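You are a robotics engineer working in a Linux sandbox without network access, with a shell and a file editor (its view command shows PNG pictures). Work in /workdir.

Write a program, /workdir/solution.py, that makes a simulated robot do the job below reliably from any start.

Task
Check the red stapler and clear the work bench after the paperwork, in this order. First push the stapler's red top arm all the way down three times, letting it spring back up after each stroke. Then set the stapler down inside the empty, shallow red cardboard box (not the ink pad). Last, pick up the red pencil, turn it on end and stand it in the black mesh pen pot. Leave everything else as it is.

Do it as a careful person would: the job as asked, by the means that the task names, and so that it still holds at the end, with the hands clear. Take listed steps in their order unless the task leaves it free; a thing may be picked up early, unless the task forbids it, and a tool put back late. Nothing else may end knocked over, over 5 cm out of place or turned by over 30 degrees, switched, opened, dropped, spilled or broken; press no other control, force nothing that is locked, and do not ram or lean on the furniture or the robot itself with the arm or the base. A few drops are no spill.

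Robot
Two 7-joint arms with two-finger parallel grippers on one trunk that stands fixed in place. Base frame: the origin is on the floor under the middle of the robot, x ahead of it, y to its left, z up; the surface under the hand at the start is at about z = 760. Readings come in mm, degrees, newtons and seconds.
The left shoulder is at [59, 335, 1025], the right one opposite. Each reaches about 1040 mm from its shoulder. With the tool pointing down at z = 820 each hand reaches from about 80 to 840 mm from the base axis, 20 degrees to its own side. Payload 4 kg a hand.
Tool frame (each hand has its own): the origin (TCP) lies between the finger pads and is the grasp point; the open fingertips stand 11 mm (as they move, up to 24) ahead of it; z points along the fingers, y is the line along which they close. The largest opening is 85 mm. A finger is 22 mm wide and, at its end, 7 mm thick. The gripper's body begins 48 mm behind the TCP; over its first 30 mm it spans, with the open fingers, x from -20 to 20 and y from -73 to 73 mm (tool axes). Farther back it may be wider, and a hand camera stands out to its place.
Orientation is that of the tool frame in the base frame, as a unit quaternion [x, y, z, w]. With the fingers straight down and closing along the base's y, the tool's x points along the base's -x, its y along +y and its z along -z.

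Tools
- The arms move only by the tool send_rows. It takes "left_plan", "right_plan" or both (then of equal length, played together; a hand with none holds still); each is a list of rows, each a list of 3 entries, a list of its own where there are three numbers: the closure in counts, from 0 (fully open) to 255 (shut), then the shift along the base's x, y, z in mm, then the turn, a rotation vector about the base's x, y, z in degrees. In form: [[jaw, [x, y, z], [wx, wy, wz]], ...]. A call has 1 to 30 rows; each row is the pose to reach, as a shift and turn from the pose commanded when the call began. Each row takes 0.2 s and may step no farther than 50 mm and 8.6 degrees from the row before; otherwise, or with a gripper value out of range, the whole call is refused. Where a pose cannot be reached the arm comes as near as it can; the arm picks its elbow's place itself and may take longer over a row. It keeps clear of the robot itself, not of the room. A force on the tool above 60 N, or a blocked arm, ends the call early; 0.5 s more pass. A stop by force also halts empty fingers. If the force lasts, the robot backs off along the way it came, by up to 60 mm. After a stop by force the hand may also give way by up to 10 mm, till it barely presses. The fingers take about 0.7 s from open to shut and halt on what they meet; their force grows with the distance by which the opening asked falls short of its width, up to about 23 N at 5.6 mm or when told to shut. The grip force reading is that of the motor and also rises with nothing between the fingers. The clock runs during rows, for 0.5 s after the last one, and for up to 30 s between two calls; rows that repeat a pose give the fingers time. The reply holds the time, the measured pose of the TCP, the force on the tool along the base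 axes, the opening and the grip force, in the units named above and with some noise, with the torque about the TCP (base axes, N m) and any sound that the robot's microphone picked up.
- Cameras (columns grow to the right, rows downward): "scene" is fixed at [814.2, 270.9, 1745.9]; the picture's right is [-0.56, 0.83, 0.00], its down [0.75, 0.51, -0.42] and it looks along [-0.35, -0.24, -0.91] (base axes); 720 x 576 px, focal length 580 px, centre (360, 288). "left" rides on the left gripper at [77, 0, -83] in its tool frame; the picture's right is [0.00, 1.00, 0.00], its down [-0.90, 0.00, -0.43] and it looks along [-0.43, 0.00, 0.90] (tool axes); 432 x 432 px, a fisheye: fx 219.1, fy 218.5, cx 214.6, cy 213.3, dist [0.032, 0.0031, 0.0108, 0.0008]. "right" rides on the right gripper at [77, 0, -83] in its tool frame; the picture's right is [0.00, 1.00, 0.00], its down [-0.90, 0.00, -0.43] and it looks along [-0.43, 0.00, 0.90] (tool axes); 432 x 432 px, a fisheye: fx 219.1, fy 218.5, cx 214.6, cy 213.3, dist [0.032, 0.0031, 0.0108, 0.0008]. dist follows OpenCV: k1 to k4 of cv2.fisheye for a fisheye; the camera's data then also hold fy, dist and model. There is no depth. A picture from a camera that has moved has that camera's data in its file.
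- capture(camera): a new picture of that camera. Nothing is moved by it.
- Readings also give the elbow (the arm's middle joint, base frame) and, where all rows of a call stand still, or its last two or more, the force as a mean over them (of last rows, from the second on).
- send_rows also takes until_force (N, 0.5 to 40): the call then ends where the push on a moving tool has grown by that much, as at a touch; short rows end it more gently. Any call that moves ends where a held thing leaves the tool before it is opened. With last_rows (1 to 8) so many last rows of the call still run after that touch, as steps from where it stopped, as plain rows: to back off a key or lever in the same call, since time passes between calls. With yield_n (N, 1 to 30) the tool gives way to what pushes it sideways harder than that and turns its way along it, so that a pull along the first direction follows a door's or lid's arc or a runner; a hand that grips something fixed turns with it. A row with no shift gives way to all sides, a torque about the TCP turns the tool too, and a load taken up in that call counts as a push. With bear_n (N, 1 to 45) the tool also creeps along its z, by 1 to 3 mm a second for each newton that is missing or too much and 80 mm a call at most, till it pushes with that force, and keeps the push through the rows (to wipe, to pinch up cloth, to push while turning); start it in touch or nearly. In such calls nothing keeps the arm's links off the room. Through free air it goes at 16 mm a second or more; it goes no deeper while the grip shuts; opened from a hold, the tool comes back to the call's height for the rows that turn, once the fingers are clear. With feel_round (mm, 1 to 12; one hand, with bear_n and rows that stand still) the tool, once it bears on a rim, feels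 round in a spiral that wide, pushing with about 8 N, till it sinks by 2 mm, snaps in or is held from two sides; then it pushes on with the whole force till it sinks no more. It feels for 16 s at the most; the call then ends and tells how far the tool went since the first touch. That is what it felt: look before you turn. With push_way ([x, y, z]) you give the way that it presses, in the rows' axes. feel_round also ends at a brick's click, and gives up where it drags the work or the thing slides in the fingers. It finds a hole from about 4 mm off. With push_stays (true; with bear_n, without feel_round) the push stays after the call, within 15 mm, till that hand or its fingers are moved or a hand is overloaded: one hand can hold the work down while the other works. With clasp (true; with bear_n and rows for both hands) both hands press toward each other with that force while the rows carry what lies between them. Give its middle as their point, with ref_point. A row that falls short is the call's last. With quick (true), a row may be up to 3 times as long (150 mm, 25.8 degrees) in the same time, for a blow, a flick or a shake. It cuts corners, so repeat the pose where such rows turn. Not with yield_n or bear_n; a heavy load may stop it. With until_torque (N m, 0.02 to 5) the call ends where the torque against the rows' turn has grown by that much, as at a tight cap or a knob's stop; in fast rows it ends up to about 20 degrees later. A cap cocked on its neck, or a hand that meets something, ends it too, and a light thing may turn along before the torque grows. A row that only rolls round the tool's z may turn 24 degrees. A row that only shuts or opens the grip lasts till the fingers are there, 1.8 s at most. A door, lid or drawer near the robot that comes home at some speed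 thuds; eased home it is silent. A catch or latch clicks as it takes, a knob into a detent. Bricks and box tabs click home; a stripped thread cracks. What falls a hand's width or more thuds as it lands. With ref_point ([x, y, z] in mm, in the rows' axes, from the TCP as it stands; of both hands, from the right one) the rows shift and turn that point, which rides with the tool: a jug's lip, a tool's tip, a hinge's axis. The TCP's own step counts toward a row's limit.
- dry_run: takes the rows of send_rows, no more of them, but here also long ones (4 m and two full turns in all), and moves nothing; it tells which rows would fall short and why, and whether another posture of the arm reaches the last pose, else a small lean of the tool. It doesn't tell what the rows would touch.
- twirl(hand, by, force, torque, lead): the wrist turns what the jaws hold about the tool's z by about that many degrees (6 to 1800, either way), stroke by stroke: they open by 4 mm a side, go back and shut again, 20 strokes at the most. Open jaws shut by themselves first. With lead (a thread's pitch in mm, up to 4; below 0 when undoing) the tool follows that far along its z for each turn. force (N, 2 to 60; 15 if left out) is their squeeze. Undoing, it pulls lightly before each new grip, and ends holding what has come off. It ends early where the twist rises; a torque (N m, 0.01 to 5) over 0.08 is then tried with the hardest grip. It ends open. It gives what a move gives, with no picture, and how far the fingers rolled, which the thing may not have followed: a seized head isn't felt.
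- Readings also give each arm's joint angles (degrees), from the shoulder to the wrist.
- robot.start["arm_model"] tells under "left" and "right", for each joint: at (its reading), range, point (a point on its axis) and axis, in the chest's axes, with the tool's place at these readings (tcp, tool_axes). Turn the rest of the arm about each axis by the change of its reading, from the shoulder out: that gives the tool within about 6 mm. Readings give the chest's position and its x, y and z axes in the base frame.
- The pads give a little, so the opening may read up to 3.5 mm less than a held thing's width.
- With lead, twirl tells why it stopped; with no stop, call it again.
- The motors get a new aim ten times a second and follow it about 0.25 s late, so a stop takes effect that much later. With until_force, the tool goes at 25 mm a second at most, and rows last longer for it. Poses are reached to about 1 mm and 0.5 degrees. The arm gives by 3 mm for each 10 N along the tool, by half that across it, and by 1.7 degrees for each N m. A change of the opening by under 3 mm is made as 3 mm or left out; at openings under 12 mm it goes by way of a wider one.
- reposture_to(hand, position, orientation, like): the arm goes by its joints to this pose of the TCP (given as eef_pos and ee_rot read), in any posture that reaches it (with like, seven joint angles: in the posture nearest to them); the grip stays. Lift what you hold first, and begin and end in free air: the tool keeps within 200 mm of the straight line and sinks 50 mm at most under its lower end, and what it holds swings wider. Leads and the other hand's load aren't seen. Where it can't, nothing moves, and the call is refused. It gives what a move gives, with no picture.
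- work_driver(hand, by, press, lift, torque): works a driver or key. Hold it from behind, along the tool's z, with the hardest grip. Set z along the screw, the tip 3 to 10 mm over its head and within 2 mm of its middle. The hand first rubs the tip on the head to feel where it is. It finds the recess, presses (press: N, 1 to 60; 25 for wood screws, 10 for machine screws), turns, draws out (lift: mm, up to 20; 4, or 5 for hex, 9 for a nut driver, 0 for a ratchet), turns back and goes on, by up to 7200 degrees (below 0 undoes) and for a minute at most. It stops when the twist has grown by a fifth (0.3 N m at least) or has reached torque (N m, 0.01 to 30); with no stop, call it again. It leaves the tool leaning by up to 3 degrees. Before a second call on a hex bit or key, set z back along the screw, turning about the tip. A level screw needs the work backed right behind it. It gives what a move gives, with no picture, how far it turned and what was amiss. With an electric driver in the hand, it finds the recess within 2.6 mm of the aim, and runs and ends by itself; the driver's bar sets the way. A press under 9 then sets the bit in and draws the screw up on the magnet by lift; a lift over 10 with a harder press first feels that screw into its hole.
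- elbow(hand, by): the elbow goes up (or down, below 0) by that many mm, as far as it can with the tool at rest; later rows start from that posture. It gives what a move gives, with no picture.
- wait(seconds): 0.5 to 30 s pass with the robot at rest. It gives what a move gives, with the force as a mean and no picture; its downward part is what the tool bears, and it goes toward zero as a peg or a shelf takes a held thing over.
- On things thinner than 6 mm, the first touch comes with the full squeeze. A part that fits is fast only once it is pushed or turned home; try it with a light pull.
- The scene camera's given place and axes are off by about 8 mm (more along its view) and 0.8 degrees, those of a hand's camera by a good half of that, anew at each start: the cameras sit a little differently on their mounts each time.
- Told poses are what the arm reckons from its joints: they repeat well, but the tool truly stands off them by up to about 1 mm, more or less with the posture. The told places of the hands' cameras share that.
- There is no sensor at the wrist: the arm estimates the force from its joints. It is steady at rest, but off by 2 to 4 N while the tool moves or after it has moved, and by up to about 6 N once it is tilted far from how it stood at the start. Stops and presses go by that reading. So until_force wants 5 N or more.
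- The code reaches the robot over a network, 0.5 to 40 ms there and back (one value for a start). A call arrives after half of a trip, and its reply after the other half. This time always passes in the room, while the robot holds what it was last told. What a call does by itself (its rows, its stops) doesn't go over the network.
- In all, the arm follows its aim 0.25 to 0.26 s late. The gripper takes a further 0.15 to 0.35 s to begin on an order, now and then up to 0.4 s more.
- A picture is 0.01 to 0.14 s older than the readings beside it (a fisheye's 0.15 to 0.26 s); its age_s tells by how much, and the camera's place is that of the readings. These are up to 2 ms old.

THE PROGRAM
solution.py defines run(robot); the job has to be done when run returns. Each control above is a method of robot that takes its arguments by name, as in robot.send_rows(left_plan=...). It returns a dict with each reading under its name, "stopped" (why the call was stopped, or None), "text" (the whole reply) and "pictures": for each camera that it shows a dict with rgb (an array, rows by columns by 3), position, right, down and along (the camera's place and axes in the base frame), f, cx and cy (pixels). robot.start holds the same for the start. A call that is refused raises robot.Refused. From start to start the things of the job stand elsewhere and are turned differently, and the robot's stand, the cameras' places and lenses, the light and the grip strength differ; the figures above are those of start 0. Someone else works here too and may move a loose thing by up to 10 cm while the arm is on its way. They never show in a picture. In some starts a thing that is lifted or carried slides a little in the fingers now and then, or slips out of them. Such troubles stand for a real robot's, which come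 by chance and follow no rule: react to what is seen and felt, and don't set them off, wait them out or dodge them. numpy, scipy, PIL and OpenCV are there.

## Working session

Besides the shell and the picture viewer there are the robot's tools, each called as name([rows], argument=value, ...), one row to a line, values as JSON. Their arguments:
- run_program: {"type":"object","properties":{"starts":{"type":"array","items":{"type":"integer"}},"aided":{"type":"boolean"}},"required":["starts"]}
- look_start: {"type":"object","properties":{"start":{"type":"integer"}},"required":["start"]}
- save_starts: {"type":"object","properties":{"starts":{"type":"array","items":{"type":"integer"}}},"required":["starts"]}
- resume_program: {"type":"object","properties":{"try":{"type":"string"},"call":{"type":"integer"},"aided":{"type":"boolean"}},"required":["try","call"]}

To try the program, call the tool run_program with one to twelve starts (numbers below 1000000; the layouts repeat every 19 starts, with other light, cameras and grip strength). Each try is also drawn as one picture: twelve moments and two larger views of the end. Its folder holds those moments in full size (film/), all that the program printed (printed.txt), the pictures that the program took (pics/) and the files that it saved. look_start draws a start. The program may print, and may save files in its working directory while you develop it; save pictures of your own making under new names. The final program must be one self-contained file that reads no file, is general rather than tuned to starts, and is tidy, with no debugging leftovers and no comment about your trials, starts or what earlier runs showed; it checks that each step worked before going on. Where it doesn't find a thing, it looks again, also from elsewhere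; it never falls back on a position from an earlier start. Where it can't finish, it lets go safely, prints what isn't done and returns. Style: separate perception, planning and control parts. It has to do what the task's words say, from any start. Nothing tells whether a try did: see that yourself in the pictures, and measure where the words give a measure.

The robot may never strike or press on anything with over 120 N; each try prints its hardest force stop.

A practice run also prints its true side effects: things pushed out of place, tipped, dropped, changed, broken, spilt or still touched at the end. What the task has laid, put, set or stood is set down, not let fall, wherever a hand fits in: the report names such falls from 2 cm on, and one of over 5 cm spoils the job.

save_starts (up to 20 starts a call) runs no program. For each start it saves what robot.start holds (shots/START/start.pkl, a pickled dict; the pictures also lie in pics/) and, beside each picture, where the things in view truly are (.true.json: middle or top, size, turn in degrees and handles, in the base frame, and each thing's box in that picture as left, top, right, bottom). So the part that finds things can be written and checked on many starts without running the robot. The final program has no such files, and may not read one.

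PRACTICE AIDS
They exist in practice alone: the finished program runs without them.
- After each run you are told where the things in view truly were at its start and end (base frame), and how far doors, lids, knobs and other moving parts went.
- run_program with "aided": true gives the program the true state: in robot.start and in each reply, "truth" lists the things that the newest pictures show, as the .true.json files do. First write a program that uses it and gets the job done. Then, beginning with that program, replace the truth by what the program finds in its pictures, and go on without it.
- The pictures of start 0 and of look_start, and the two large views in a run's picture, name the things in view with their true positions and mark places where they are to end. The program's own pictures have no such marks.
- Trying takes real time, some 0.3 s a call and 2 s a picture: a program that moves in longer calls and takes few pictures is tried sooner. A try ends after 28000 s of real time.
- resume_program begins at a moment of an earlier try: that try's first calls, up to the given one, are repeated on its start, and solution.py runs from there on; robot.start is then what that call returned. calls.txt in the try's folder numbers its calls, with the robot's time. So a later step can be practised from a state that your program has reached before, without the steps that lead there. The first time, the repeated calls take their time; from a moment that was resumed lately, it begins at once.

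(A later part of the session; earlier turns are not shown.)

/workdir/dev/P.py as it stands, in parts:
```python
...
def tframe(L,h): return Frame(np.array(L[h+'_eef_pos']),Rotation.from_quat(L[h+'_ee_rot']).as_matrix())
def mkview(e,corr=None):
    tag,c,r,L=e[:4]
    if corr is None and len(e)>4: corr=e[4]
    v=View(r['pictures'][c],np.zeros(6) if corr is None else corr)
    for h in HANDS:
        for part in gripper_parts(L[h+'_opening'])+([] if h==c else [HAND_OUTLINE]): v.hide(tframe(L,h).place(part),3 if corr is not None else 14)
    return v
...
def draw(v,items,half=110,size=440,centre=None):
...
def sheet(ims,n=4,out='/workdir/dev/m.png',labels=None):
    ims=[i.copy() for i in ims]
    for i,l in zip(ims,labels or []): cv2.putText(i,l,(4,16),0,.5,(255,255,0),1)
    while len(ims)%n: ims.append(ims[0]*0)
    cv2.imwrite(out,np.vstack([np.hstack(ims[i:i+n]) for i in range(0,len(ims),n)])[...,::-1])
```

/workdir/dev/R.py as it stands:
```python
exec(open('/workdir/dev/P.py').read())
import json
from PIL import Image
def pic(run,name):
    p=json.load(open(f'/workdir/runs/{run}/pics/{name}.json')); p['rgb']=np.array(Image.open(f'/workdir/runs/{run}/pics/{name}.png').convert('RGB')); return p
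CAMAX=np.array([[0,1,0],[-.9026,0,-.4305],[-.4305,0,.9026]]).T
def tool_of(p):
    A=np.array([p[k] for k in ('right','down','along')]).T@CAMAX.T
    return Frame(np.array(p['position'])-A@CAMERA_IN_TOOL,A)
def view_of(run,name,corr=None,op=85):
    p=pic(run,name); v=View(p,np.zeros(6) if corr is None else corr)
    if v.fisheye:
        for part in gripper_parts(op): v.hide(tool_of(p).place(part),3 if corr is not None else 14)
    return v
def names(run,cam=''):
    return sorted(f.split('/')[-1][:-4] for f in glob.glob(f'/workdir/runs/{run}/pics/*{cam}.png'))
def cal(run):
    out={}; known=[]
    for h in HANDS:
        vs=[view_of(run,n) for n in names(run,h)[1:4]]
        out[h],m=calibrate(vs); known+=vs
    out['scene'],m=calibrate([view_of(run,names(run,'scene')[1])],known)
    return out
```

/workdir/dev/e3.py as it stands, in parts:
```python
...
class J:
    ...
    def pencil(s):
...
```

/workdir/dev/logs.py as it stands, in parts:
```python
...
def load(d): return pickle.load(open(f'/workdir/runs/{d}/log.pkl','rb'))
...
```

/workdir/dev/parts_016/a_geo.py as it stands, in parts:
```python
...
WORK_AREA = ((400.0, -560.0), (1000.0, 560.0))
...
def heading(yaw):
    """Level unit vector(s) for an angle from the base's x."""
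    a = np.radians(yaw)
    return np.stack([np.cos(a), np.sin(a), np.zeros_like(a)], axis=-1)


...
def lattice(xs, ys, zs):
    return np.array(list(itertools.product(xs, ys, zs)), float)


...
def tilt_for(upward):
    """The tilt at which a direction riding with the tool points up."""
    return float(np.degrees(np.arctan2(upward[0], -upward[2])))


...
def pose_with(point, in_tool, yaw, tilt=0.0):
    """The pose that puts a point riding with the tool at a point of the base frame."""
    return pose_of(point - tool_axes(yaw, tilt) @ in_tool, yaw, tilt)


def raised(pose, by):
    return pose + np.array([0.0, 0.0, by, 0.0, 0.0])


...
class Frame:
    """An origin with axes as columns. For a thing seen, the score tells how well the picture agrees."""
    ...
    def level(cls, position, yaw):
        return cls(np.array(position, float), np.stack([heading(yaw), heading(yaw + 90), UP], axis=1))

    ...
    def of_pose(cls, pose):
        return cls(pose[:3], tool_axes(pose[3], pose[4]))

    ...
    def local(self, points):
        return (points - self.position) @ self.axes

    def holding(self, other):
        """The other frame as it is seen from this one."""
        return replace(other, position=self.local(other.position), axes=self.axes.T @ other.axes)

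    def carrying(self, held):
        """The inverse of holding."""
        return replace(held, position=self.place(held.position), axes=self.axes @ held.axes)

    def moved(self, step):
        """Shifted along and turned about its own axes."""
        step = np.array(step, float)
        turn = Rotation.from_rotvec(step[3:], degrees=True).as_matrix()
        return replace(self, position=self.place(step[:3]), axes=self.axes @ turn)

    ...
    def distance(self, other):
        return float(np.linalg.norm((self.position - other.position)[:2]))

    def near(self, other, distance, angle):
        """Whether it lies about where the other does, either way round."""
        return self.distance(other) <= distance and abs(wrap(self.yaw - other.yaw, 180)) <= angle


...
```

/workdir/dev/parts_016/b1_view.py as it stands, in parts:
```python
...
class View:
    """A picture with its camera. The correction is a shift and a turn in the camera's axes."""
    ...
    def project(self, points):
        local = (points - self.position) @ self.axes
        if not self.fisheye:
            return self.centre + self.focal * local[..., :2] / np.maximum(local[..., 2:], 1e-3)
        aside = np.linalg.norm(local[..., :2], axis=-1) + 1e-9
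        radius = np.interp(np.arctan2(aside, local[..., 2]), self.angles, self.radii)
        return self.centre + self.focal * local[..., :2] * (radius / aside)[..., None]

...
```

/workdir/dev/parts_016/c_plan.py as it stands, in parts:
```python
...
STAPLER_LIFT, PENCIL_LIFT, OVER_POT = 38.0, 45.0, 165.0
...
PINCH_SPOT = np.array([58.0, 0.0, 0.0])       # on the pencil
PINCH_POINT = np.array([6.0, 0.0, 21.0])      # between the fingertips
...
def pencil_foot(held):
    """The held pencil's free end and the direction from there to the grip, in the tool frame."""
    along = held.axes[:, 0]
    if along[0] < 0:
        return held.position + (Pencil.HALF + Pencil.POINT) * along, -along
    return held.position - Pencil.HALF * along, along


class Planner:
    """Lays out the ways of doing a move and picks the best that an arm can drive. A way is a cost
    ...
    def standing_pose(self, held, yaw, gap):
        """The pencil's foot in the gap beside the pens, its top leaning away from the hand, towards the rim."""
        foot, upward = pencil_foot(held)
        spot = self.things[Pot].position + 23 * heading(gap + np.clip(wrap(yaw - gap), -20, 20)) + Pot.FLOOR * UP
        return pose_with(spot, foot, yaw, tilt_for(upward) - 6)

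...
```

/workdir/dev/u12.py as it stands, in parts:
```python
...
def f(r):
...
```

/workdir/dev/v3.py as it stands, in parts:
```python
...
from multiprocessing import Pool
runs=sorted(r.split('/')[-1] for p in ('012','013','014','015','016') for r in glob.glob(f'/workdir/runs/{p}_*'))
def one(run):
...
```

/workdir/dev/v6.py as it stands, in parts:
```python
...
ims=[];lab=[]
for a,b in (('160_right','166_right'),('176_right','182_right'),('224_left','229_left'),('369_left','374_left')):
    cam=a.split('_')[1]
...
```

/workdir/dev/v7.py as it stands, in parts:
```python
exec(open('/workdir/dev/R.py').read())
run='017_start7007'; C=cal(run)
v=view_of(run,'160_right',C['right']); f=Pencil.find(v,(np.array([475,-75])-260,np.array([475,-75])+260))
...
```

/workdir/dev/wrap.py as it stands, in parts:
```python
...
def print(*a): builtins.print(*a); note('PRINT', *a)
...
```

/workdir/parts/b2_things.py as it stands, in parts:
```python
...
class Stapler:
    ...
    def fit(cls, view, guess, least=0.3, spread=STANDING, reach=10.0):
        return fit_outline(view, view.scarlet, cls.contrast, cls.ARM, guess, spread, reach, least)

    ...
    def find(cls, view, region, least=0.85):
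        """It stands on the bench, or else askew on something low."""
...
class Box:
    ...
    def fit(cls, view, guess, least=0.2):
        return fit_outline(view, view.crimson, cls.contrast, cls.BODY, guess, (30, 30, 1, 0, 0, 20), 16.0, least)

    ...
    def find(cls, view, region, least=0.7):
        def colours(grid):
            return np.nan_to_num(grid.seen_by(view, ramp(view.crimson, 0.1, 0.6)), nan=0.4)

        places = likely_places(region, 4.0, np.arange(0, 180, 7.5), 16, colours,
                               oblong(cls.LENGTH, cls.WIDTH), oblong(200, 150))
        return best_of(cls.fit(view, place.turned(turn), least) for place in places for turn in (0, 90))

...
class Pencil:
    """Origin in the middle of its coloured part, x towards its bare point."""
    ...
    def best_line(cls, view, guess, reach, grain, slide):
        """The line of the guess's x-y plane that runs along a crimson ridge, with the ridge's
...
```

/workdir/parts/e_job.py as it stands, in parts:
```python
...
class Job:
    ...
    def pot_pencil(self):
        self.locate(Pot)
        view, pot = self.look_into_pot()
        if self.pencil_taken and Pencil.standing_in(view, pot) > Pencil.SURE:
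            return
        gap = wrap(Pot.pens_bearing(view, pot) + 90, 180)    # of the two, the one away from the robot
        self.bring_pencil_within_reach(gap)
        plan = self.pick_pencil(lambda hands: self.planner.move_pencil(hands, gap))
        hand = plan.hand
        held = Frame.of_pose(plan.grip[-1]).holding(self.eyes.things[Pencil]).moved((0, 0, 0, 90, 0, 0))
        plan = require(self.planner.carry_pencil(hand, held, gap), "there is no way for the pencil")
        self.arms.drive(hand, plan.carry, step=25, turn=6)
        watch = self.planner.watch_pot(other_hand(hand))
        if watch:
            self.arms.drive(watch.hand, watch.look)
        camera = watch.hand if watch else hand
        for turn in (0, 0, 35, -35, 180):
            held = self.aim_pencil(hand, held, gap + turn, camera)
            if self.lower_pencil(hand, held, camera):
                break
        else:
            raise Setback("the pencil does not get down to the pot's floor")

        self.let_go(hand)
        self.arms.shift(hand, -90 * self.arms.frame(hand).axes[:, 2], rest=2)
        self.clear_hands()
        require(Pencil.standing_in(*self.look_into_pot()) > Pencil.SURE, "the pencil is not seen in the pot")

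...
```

View /workdir/dev/m.png

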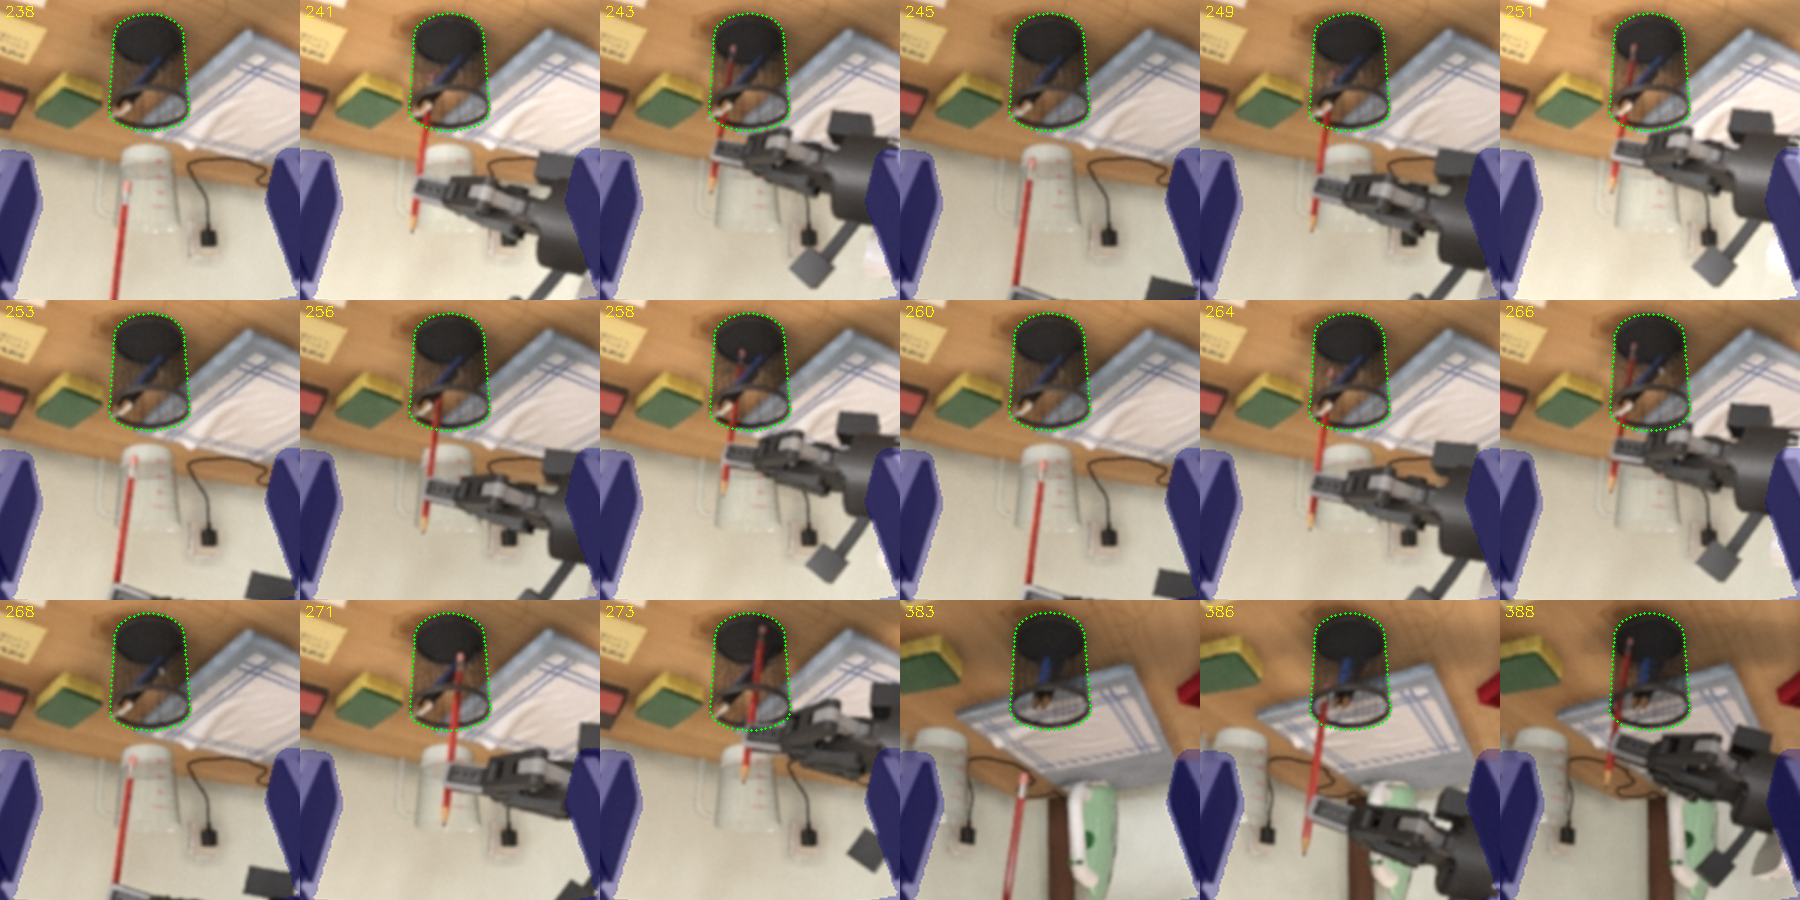

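```bash
cd /workdir && cat > dev/v8.py <<'E'
exec(open('/workdir/dev/R.py').read())
run='017_start7007'; C=cal(run)
v=view_of(run,'224_left',C['left']); f=Pencil.find(v,(np.array([475,-75])-260,np.array([475,-75])+260))
grip=pose_with(f.place(PINCH_SPOT),PINCH_POINT,f.yaw,-15.)
held=Frame.of_pose(grip).holding(f).moved((0,0,0,90,0,0))
pl=Planner.__new__(Planner); pl.things={Pot:Frame.level([770,200,760],0)}
place=pl.standing_pose(held,-25.7,-10); over=raised(place,OVER_POT-4)
tool=Frame.of_pose(over); print(place, pencil_foot(held))
ims=[];lab=[]
for n in '238 245 253'.split():
    u=view_of(run,n+'_right',C['right']); g=tool.carrying(held)
    s=Pencil.fit(u,g,reach=20.); h2=tool.holding(s)
    print(n,round(s.score,2),g.local(s.position),s.axes[:,0]@g.axes[:,0],tool.place(pencil_foot(h2)[0]),tool.place(pencil_foot(held)[0]))
    line=Pencil.best_line(u,g,20,1.0,25)[0]; line,h,c=Pencil.best_line(u,line,2,.25,25); print(h[::5])
    ims+=[draw(u,[(Pencil,g)],half=90),draw(u,[(Pencil,s)],half=90)]; lab+=[n+' guess',n+' fit']
sheet(ims,4,labels=lab)
E
python dev/v8.py;  awk '{printf "%s %s %.1f %s\n",$1,$2,$2-p,$4; p=$2}' runs/017_start7007/calls.txt | tail -24 | paste - - - -
```

```text
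[784.12 193.2  903.17 -25.7   69.  ] (array([-127.3 ,   -0.  ,   56.72]), array([ 0.97, -0.  , -0.26]))
238 1.0 [23.   -4.47  0.  ] 0.9999560575840737 [796.22 187.38 947.49] [790.72 190.03 925.  ]
[ 0.02  0.02 -0.02 -0.   -0.    0.12  0.21  0.16  0.11  0.16  0.34  0.42  0.4   0.41  0.42  0.42  0.4   0.43  0.42  0.43  0.44  0.38  0.42  0.41  0.4   0.41  0.41  0.44  0.41   nan   nan   nan   nan
   nan   nan   nan   nan   nan   nan   nan   nan   nan   nan]
245 0.84 [ 2.   -4.06  0.  ] 0.9996046649405103 [792.54 189.15 926.83] [790.72 190.03 925.  ]
[ 0.07  0.17  0.13  0.08  0.05  0.2   0.37  0.38  0.39  0.38  0.38  0.38  0.37  0.39  0.38  0.4   0.4   0.4   0.39  0.39  0.4   0.4   0.45  0.44  0.42  0.17  0.01 -0.02 -0.04   nan   nan   nan   nan
   nan   nan   nan   nan   nan   nan   nan   nan   nan   nan]
253 0.82 [-0.01 -3.25  0.  ] 0.9990438929450137 [790.51 190.13 925.09] [790.72 190.03 925.  ]
[ 0.08  0.14  0.11  0.06  0.1   0.3   0.32  0.35  0.38  0.37  0.39  0.37  0.39  0.4   0.4   0.4   0.39  0.39  0.39  0.41  0.4   0.44  0.43  0.46  0.31  0.03  0.02 -0.03 -0.02   nan   nan   nan   nan
   nan   nan   nan   nan   nan   nan   nan   nan   nan   nan]
340 531.4 1.5 send_rows	341 532.5 1.1 send_rows	342 536.5 4.0 send_rows	343 540.4 3.9 send_rows
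344 544.1 3.7 send_rows	345 547.6 3.5 send_rows	346 550.9 3.3 send_rows	347 551.0 0.1 capture
348 552.3 1.3 send_rows	349 556.9 4.6 send_rows	350 556.9 0.0 capture	351 560.4 3.5 send_rows
352 560.5 0.1 capture	353 561.8 1.3 send_rows	354 563.9 2.1 send_rows	355 567.4 3.5 send_rows
356 570.8 3.4 send_rows	357 571.7 0.9 send_rows	358 573.4 1.7 send_rows	359 576.5 3.1 send_rows
360 583.9 7.4 reposture_to	361 587.1 3.2 send_rows	362 587.1 0.0 capture	363 590.3 3.2 send_rows
```

View /workdir/dev/m.png

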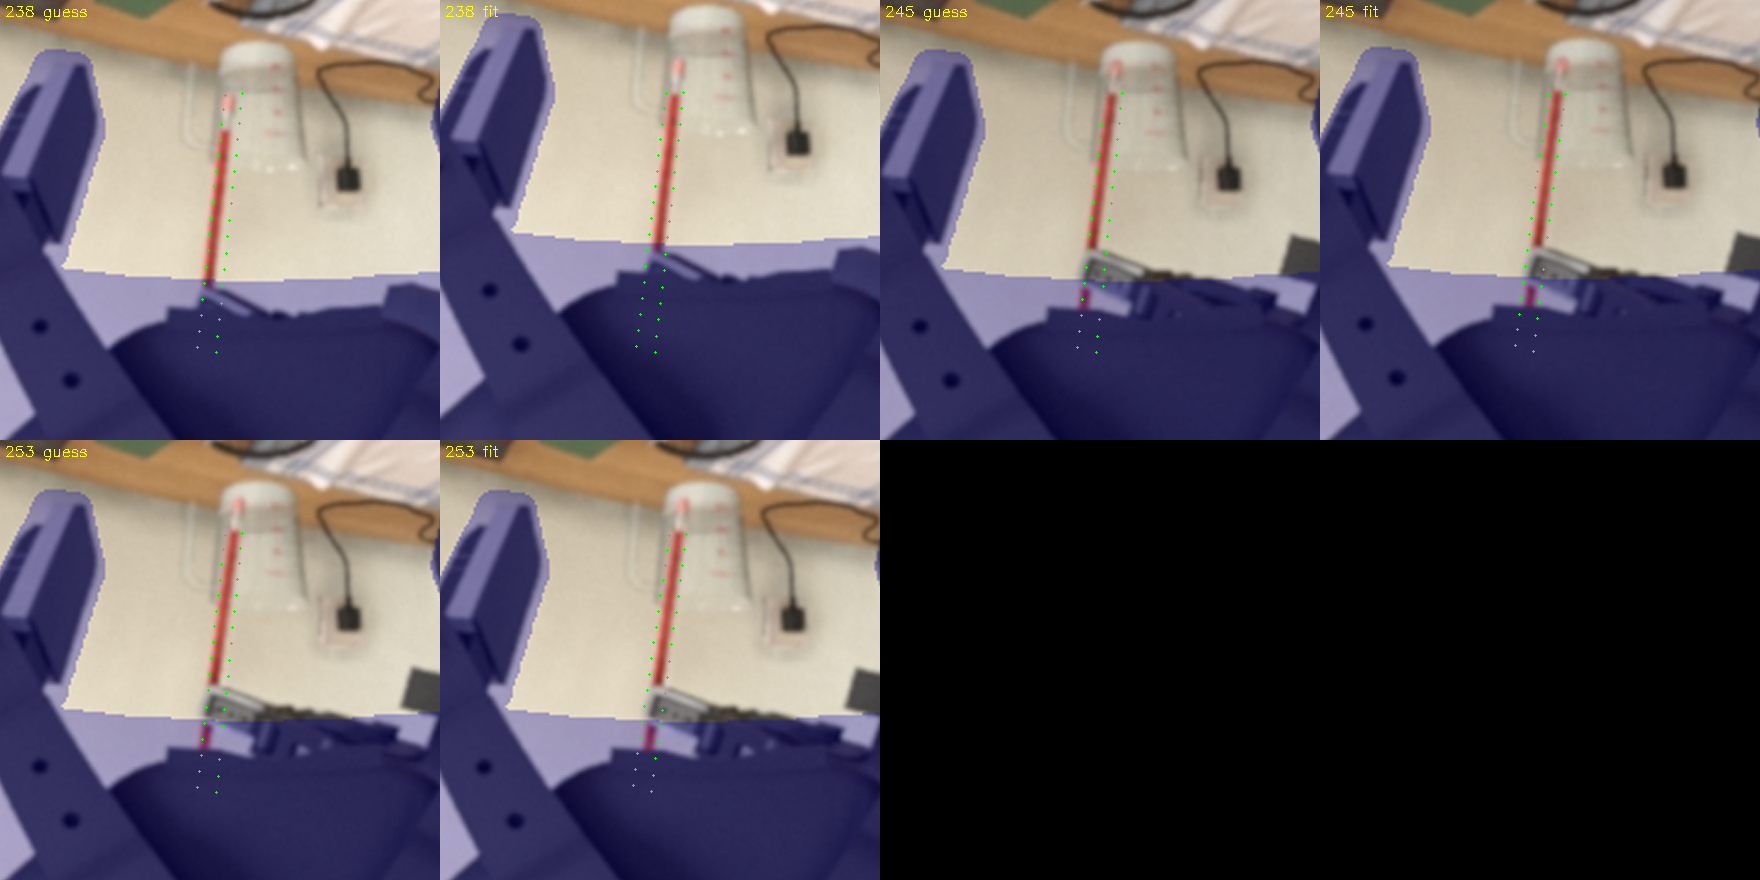

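```bash
cd /workdir && cat dev/u4.py; cat dev/logs.py; cat dev/wrap.py | head -90; grep -h -i 'held pencil\|fit.*pencil' runs/014*/notes.txt | head -20
```

```text
exec(open('/workdir/dev/R.py').read())
cases=pickle.load(open('/workdir/dev/confirm.pkl','rb'))
rng=np.random.default_rng(0)
import collections
res=collections.defaultdict(list)
for r,t,n,p,pos,ax,clear,fp,fa in cases:
    K=Pencil if n=='pencil' else Stapler
    if len(sys.argv)>1 and sys.argv[1]!=n: continue
    v=View(p); v.position,v.axes,v.clear=pos,ax,clear; f=Frame(fp,fa); d=10 if K is Pencil else 7
    tag='pencil' if K is Pencil else 'press' if 'press' in t else 'pick'
    for least in ((0.35,) if K is Pencil else (0.3,0.15)):
        s=K.fit(v,f,least); res[tag,least,'true'].append((s.score,s.near(f,d,5),s.distance(f),r))
        for i in range(6):
            a=rng.uniform(0,360) if i%2 else rng.choice([0,180])+rng.normal(0,8); m=rng.uniform(14,100)*heading(a); g=f.moved((*m,0,0,rng.normal(0,10)*(i%2)))
            s=K.fit(v,g,least); res[tag,least,'moved'].append((s.score*s.near(g,d,5),tuple(m[:2].round()),r))
for k,x in res.items():
    x=sorted(x,key=lambda a:a[0])
    if k[2]=='true': print(k,len(x),'low',[(round(a[0],2),a[3][2:]) for a in x[:9]],'notnear',[(a[3],round(a[2],1)) for a in x if not a[1]],'maxdist %.1f'%max(a[2] for a in x))
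    else: print(k,len(x),'high',[(round(a[0],2),tuple(map(int,a[1]))) for a in x[-10:]])
import pickle,glob,numpy as np
def load(d): return pickle.load(open(f'/workdir/runs/{d}/log.pkl','rb'))
def find(truth,name,key='centre'):
    for t in truth:
        if t['name']==name and key in t: return t


import builtins, inspect, pickle
np.set_printoptions(suppress=True, precision=1, linewidth=200)
_notes = open('notes.txt', 'w')
def note(*a): builtins.print(*a, file=_notes, flush=True)
def print(*a): builtins.print(*a); note('PRINT', *a)
_NAMES = {Stapler: 'stapler', Box: 'red card box', Pencil: 'pencil', Pot: 'pen pot'}
def _where(): return '/'.join([f.function for f in inspect.stack(0) if isinstance(f.frame.f_locals.get('self'), Job)][::-1][2:])
class _Proxy:
    def __init__(s, r): s.r = r; s.start = r.start; s.Refused = r.Refused; s.log = []; s.last = r.start; s.truth = []; s.n = 0; s.job = None
    def capture(s, camera):
        r = s.r.capture(camera=camera); s.n += 1; s.truth = r.get('truth', [])
        s.log.append((_where(), camera, r, {k: v for k, v in s.last.items() if k not in ('pictures', 'truth', 'text')}, s.job.eyes.corrections.get(camera), dict((k.NAME, (f.position, f.axes)) for k, f in s.job.eyes.things.items())))
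        note('#%d pic %d %s %s' % (s.n, len(s.log) - 1, camera, _where())); return r
    def _done(s, h, r, what):
        s.last = r; s.n += 1
        note('#%d %.1f %s %s %s F%s op %.1f q%s %s %s [%s]' % (s.n, r['time'], h[0], what, np.array(r[h + '_eef_pos']), np.array(r[h + '_wrist_force']), r[h + '_opening'], np.array(r[h + '_joint angles']).round().astype(int), (r['stopped'] or '')[:90], r.get('heard', ''), _where().split('/')[-1])); return r
    def send_rows(s, **k):
        h = 'left' if 'left_plan' in k else 'right'
        return s._done(h, s.r.send_rows(**k), '%d%s' % (len(k[h + '_plan']), 'g' if 'until_force' in k else ''))
    def wait(s, **k): return s._done('left', s.r.wait(**k), 'wait')
    def reposture_to(s, **k): return s._done(k['hand'], s.r.reposture_to(**k), 'swing')
def _err(K, f):
    if f is None: return 'none'
    n = _NAMES[K]; out = '%s %.2f at %s yaw %.0f' % (n, f.score, f.position, f.yaw)
    for t in _P.truth:
        if t['name'] == n and ('centre' in t or K is Pot):
            c = np.array(t.get('centre') or t['top']); y = t.get('yaw', 0) + (180 if K is Stapler else 90 if K is Box else 0)
            d = f.position - c + (6.5 * heading(y) if K is Pencil else 16 * UP if K is Stapler else 0)
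            return out + ' ERR %s' % np.array([d @ heading(y), d @ heading(y + 90), d[2] if K in (Stapler, Pencil) else 0, 0 if K is Pot else wrap(f.yaw - y, 180 if K is Box else 360)]) + (' tilt %s' % t['tilt'] if t.get('tilt') else '')
    return out
def _patch(cls, name, show, classmethod_=False):
    f = getattr(cls, name)
    if classmethod_:
        def g(*a, **k):
            r = f(*a, **k); show(r, *a); return r
        setattr(cls, name, staticmethod(g))
    else:
        def g(self, *a, **k):
            r = f(self, *a, **k); show(r, self, *a); return r
        setattr(cls, name, g)
_patch(Eyes, 'keep', lambda r, s, K, f: note('     keep' if r else '     REJECT', K.NAME if f is None else '', _err(K, f)))
_patch(Eyes, 'unmoved', lambda r, s, K, v, d: note('     unmoved', r, _err(K, K.fit(v, s.things[K], least=0.15)), 'was', s.things[K].position))
_patch(Eyes, 'calibrate', lambda r, s, c, *a: note('     calibrate', c, r, s.corrections.get(c)))
_patch(Stapler, 'fit_held', lambda r, v, g: note('     held', _err(Stapler, r), 'moved', g.local(r.position), 'pitch %.1f' % np.degrees(np.arcsin(r.axes[2, 0]))), True)
_patch(Pencil, 'standing_in', lambda r, *a: note('     standing_in %.2f' % r), True)
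_patch(Pot, 'pens_bearing', lambda r, *a: note('     pens %.0f' % r), True)
_patch(Planner, 'choose', lambda r, *a: None if 'relay' in [f.function for f in inspect.stack(0)] else note('     plan', inspect.stack(0)[2].function, r and '%s %.1f' % (r.hand, r.cost)))
_fit = Pencil.fit
def _pfit(v, g, *a, **k):
    r = _fit(v, g, *a, **k)
    if abs(g.axes[2, 0]) > .5: note('     side', _err(Pencil, r), 'moved', g.local(r.position), 'x', g.axes.T @ r.axes[:, 0] * 57)
    return r
Pencil.fit = staticmethod(_pfit)
def run(robot):
    global _P
    _P = _Proxy(robot); _P.job = Job(_P)
    try: _P.job.run()
    finally: pickle.dump(_P.log, open('log.pkl', 'wb'))
```

```bash
cd /workdir && cat > dev/w1.py <<'E'
# gather pencil cases: kind, run, picture, camera pose, clear mask, guess, true frame
exec(open('/workdir/dev/R.py').read())
cases=[]
def add(kind,run,v,g,t): cases.append((kind,run,v.picture,v.position,v.axes,v.clear,(g.position,g.axes),(t.position,t.axes)))
def true_pencil(r):
    t=find(r.get('truth',[]),'pencil'); return t
for run in sorted(r.split('/')[-1] for p in ('009','010','011','013','014') for r in glob.glob(f'/workdir/runs/{p}_*/')) or []: pass
logged=sorted(r.split('/')[-2] for p in ('010','011','013','014') for r in glob.glob(f'/workdir/runs/{p}_*/log.pkl'))
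for run in logged:
    held=None
    for e in load(run):
        if len(e)<6 or e[4] is None: continue
        tag,c,r,L,corr,things=e[:6]; t=true_pencil(r)
        if 'pick_pencil/confirm' in tag:
            g=Frame(*things['pencil']); hand=c; held=tframe(L,c).holding(g).moved((0,0,0,90,0,0))
        if not t: continue
        cen=np.array(t['centre'])
        if tag.endswith('aim_pencil') and c!=hand:
            g=tframe(L,hand).carrying(held); add('side',run,mkview(e),g,Frame(cen-6.5*g.axes[:,0],g.axes)); continue
        if abs(cen[2]-764)>2: continue
        T=Frame.level(cen-6.5*heading(t['yaw']),t['yaw'])
        if 'pick_pencil/confirm' in tag:
            if g.distance(T)<5: add('confirm',run,mkview(e),g,T)
        elif 'pick_pencil/approach' in tag: add('look',run,mkview(e),T,T)
        elif c=='scene' and 'bring_pencil' in tag: add('scene',run,mkview(e),T,T)
for run in sorted(r.split('/')[-1] for p in ('012','015','016','017') for r in glob.glob(f'/workdir/runs/{p}_*')):
    C=cal(run); ns=names(run)
    for i,n in enumerate(ns):
        cam=n.split('_')[1]
        if cam=='scene' or i<12 or not ns[i-1].endswith(cam): continue
        tool=tool_of(pic(run,n))
        if tool.position[2]<792 and abs(tilt_for(tool.axes[2])+15)<2:
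            v=view_of(run,ns[i-1],C[cam]); f=Pencil.find(v,(tool.position[:2]-200,tool.position[:2]+200))
            if f is None or f.score<.65: continue
            w=view_of(run,n,C[cam],32)
            nxt=[m for m in ns[i+1:] if m.endswith('scene')]
            # was it moved? then the next scene picture, taken right after, shows it elsewhere
            if ns[i+1].endswith('scene') and int(ns[i+1][:3])-int(n[:3])<7:
                s=Pencil.find(view_of(run,ns[i+1],C['scene']),WORK_AREA)
                if s is None or s.distance(f)>6: continue
            add('confirm',run+':'+n,w,f,f)
run='017_start7007'; C=cal(run)
v=view_of(run,'224_left',C['left']); f=Pencil.find(v,(np.array([475,-75])-260,np.array([475,-75])+260))
held=Frame.of_pose(pose_with(f.place(PINCH_SPOT),PINCH_POINT,f.yaw,-15.)).holding(f).moved((0,0,0,90,0,0))
pl=Planner.__new__(Planner); pl.things={Pot:Frame.level([770,200,760],0)}
g=Frame.of_pose(raised(pl.standing_pose(held,-25.7,-10),OVER_POT-4)).carrying(held)
add('side',run+':238',view_of(run,'238_right',C['right']),g,g)
for n in ('245','253'): add('side',run+':'+n,view_of(run,n+'_right',C['right']),g.moved((-22,0,0,0,0,0)),g.moved((-22,0,0,0,0,0)))
pickle.dump(cases,open('/workdir/dev/pencil.pkl','wb'))
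import collections; print(collections.Counter(c[0] for c in cases))
E
time python dev/w1.py
cat > dev/w2.py <<'E'
exec(open('/workdir/dev/R.py').read())
import sys,collections
if len(sys.argv)>1: exec(open(sys.argv[1]).read())
cases=pickle.load(open('/workdir/dev/pencil.pkl','rb')); rng=np.random.default_rng(0)
res=collections.defaultdict(list)
for kind,run,p,pos,ax,clear,g,t in cases:
    v=View(p); v.position,v.axes,v.clear=pos,ax,clear; g,t=Frame(*g),Frame(*t)
    opt=dict(side=dict(reach=20.),confirm=dict(least=.15)).get(kind,dict(least=.85))
    if kind in('look','scene'): g=g.moved((rng.normal(0,7),rng.normal(0,2),0,0,0,rng.normal(0,1.5)+180*rng.integers(2)))
    s=Pencil.fit(v,g,**opt); d=t.local(s.position)
    res[kind].append((s.score,d[0],d[1],s.axes[:,0]@t.axes[:,0]<0,run[1:].replace('start','')))
    if kind=='confirm':
        for i in range(6):
            a=rng.uniform(0,360) if i%2 else rng.choice([0,180])+rng.normal(0,4); m=rng.uniform(16,100)*heading(a); h=g.moved((*m,0,0,0,rng.normal(0,10)*(i%2)))
            s=Pencil.fit(v,h,**opt); res['moved'].append((round(s.score*s.near(h,10,5),2),tuple(map(int,m[:2]))))
for k,x in res.items():
    x=sorted(x,key=lambda a:a[0])
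    if k=='moved': print(k,len(x),sum(a[0]>=.55 for a in x),x[-12:]); continue
    al=np.array([a[1] for a in x])
    print(k,len(x),'along mean %.1f sd %.1f'%(al.mean(),al.std()),'flipped',[a[4] for a in x if a[3]],'\n   low',[(round(a[0],2),a[4]) for a in x[:6]],'\n   off',[(round(a[1]),a[4]) for a in x if abs(a[1])>6])
E
time python dev/w2.py
```

```text
Traceback (most recent call last):
  File "/workdir/dev/w1.py", line 38, in <module>
    if ns[i+1].endswith('scene') and int(ns[i+1][:3])-int(n[:3])<7:
       ~~^^^^^
IndexError: list index out of range

real	0m26.179s
user	0m24.689s
sys	0m2.201s
Traceback (most recent call last):
  File "/workdir/dev/w2.py", line 4, in <module>
    cases=pickle.load(open('/workdir/dev/pencil.pkl','rb')); rng=np.random.default_rng(0)
                      ~~~~^^^^^^^^^^^^^^^^^^^^^^^^^^^^^^^^
FileNotFoundError: [Errno 2] No such file or directory: '/workdir/dev/pencil.pkl'

real	0m0.367s
user	0m0.491s
sys	0m0.032s
```

```bash
cd /workdir && sed -i 's/for i,n in enumerate(ns):/for i,n in enumerate(ns[:-1]):/' dev/w1.py && python dev/w1.py && time python dev/w2.py
```

```text
Counter({'confirm': 121, 'look': 68, 'scene': 39, 'side': 38})Traceback (most recent call last):
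  File "/workdir/dev/w2.py", line 14, in <module>
    a=rng.uniform(0,360) if i%2 else rng.choice([0,180])+rng.normal(0,4); m=rng.uniform(16,100)*heading(a); h=g.moved((*m,0,0,0,rng.normal(0,10)*(i%2)))
                                                                                                              ~~~~~~~^^^^^^^^^^^^^^^^^^^^^^^^^^^^^^^^^^^
  File "/workdir/parts/a_geo.py", line 128, in moved
    turn = Rotation.from_rotvec(step[3:], degrees=True).as_matrix()
           ~~~~~~~~~~~~~~~~~~~~^^^^^^^^^^^^^^^^^^^^^^^^
  File "scipy/spatial/transform/_rotation.pyx", line 1280, in scipy.spatial.transform._rotation.Rotation.from_rotvec
ValueError: Expected `rot_vec` to have shape (3,) or (N, 3), got (4,)

real	0m0.472s
user	0m0.507s
sys	0m0.116s
```

```bash
cd /workdir && sed -i 's/g.moved((\*m,0,0,0,rng/g.moved((*m,0,0,rng/' dev/w2.py && time python dev/w2.py
cat > dev/w3.py <<'E'
exec(open('/workdir/dev/R.py').read())
import matplotlib; matplotlib.use('Agg'); import matplotlib.pyplot as plt
E
python dev/w3.py 2>&1 | tail -1
```

```text
look 68 along mean 0.1 sd 1.7 flipped [] 
   low [(0.92, '13_23'), (0.92, '14_51'), (0.92, '13_36'), (0.92, '13_21'), (0.92, '13_23'), (0.92, '13_34')] 
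   off []
confirm 121 along mean -0.7 sd 5.5 flipped ['16_75:140_right'] 
   low [(0.42, '17_7007:342_right'), (0.44, '17_7007:198_right'), (0.47, '17_7007:213_right'), (0.48, '17_7007:182_right'), (0.48, '17_7007:166_right'), (0.5, '17_7007:359_right')] 
   off [(25, '17_7007:342_right'), (25, '17_7007:198_right'), (25, '17_7007:213_right'), (25, '17_7007:182_right'), (25, '17_7007:359_right')]
moved 726 0 [(0.0, (-51, -1)), (0.0, (58, 16)), (0.0, (88, 10)), (0.0, (-8, -29)), (0.0, (61, -4)), (0.0, (-86, 6)), (0.0, (-85, -3)), (0.0, (-7, -32)), (0.06, (40, -31)), (0.28, (37, -52)), (0.42, (18, -14)), (0.45, (35, 2))]
side 38 along mean 2.1 sd 7.0 flipped ['14_50', '14_51', '14_57', '14_46', '14_54', '14_41', '13_33', '13_21', '13_26', '10_7'] 
   low [(0.64, '14_50'), (0.65, '13_39'), (0.71, '14_51'), (0.78, '14_33'), (0.79, '14_57'), (0.82, '17_7007:253')] 
   off [(21, '17_7007:253'), (24, '17_7007:245'), (21, '13_34'), (23, '17_7007:238')]
scene 39 along mean -0.7 sd 0.9 flipped ['11_16'] 
   low [(0.4, '13_23'), (0.44, '13_23'), (0.66, '11_16'), (0.68, '11_16'), (0.82, '14_33'), (0.83, '13_33')] 
   off []
ModuleNotFoundError: No module named 'matplotlib'
real	0m15.728s
user	0m15.222s
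sys	0m0.607s
```

```bash
cd /workdir && cat > dev/w3.py <<'E'
exec(open('/workdir/dev/R.py').read())
cases=pickle.load(open('/workdir/dev/pencil.pkl','rb'))
P={}
strips=[]
for kind,run,p,pos,ax,clear,g,t in cases:
    v=View(p); v.position,v.axes,v.clear=pos,ax,clear; t=Frame(*t)
    line=Pencil.best_line(v,t,20. if kind=='side' else 10.,1.0,25)[0]; line,h,c=Pencil.best_line(v,line,2.,.25,25)
    P.setdefault(kind,[]).append((h,c))
    if kind=='side':
        pts=lattice(np.arange(-125,125,.5),np.arange(-12,12,.5),(0,)).reshape(500,48,3)
        px=v.project(line.place(pts)).astype(np.float32); im=cv2.remap(p['rgb'],px,None,cv2.INTER_LINEAR); cl=cv2.remap(clear,px,None,cv2.INTER_NEAREST)
        im[cl==0]=im[cl==0]*.6+[0,0,80]; im[[90,410],:8]=(0,255,0); strips.append(im)
rows=[]
for k,x in P.items():
    ims=[]
    for j in (0,1):
        im=np.full((240,633,3),255,np.uint8)
        for y in (-.5,0,.5,1): cv2.line(im,(0,int(160-y*140)),(633,int(160-y*140)),(0,0,0),1)
        for xx in (25,185): cv2.line(im,(xx*3,0),(xx*3,240),(0,0,0),1)
        for i,hc in enumerate(x):
            y=hc[j]; ok=np.isfinite(y); col=tuple(int(q) for q in np.random.default_rng(i).integers(0,220,3))
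            for a in np.flatnonzero(ok[:-1]&ok[1:]): cv2.line(im,(a*3,int(160-y[a]*140)),(a*3+3,int(160-y[a+1]*140)),col,1)
        cv2.putText(im,k+(' height',' colour')[j],(250,230),0,.6,(0,0,0),1); ims.append(im)
    rows.append(np.hstack(ims))
top=np.hstack(strips); plots=np.vstack(rows); W=max(top.shape[1],plots.shape[1])
pad=lambda a:np.pad(a,((0,0),(0,W-a.shape[1]),(0,0)))
cv2.imwrite('/workdir/dev/m.png',np.vstack([pad(top),pad(plots)])[...,::-1])
E
python dev/w3.py
```

```text
(no output)
```

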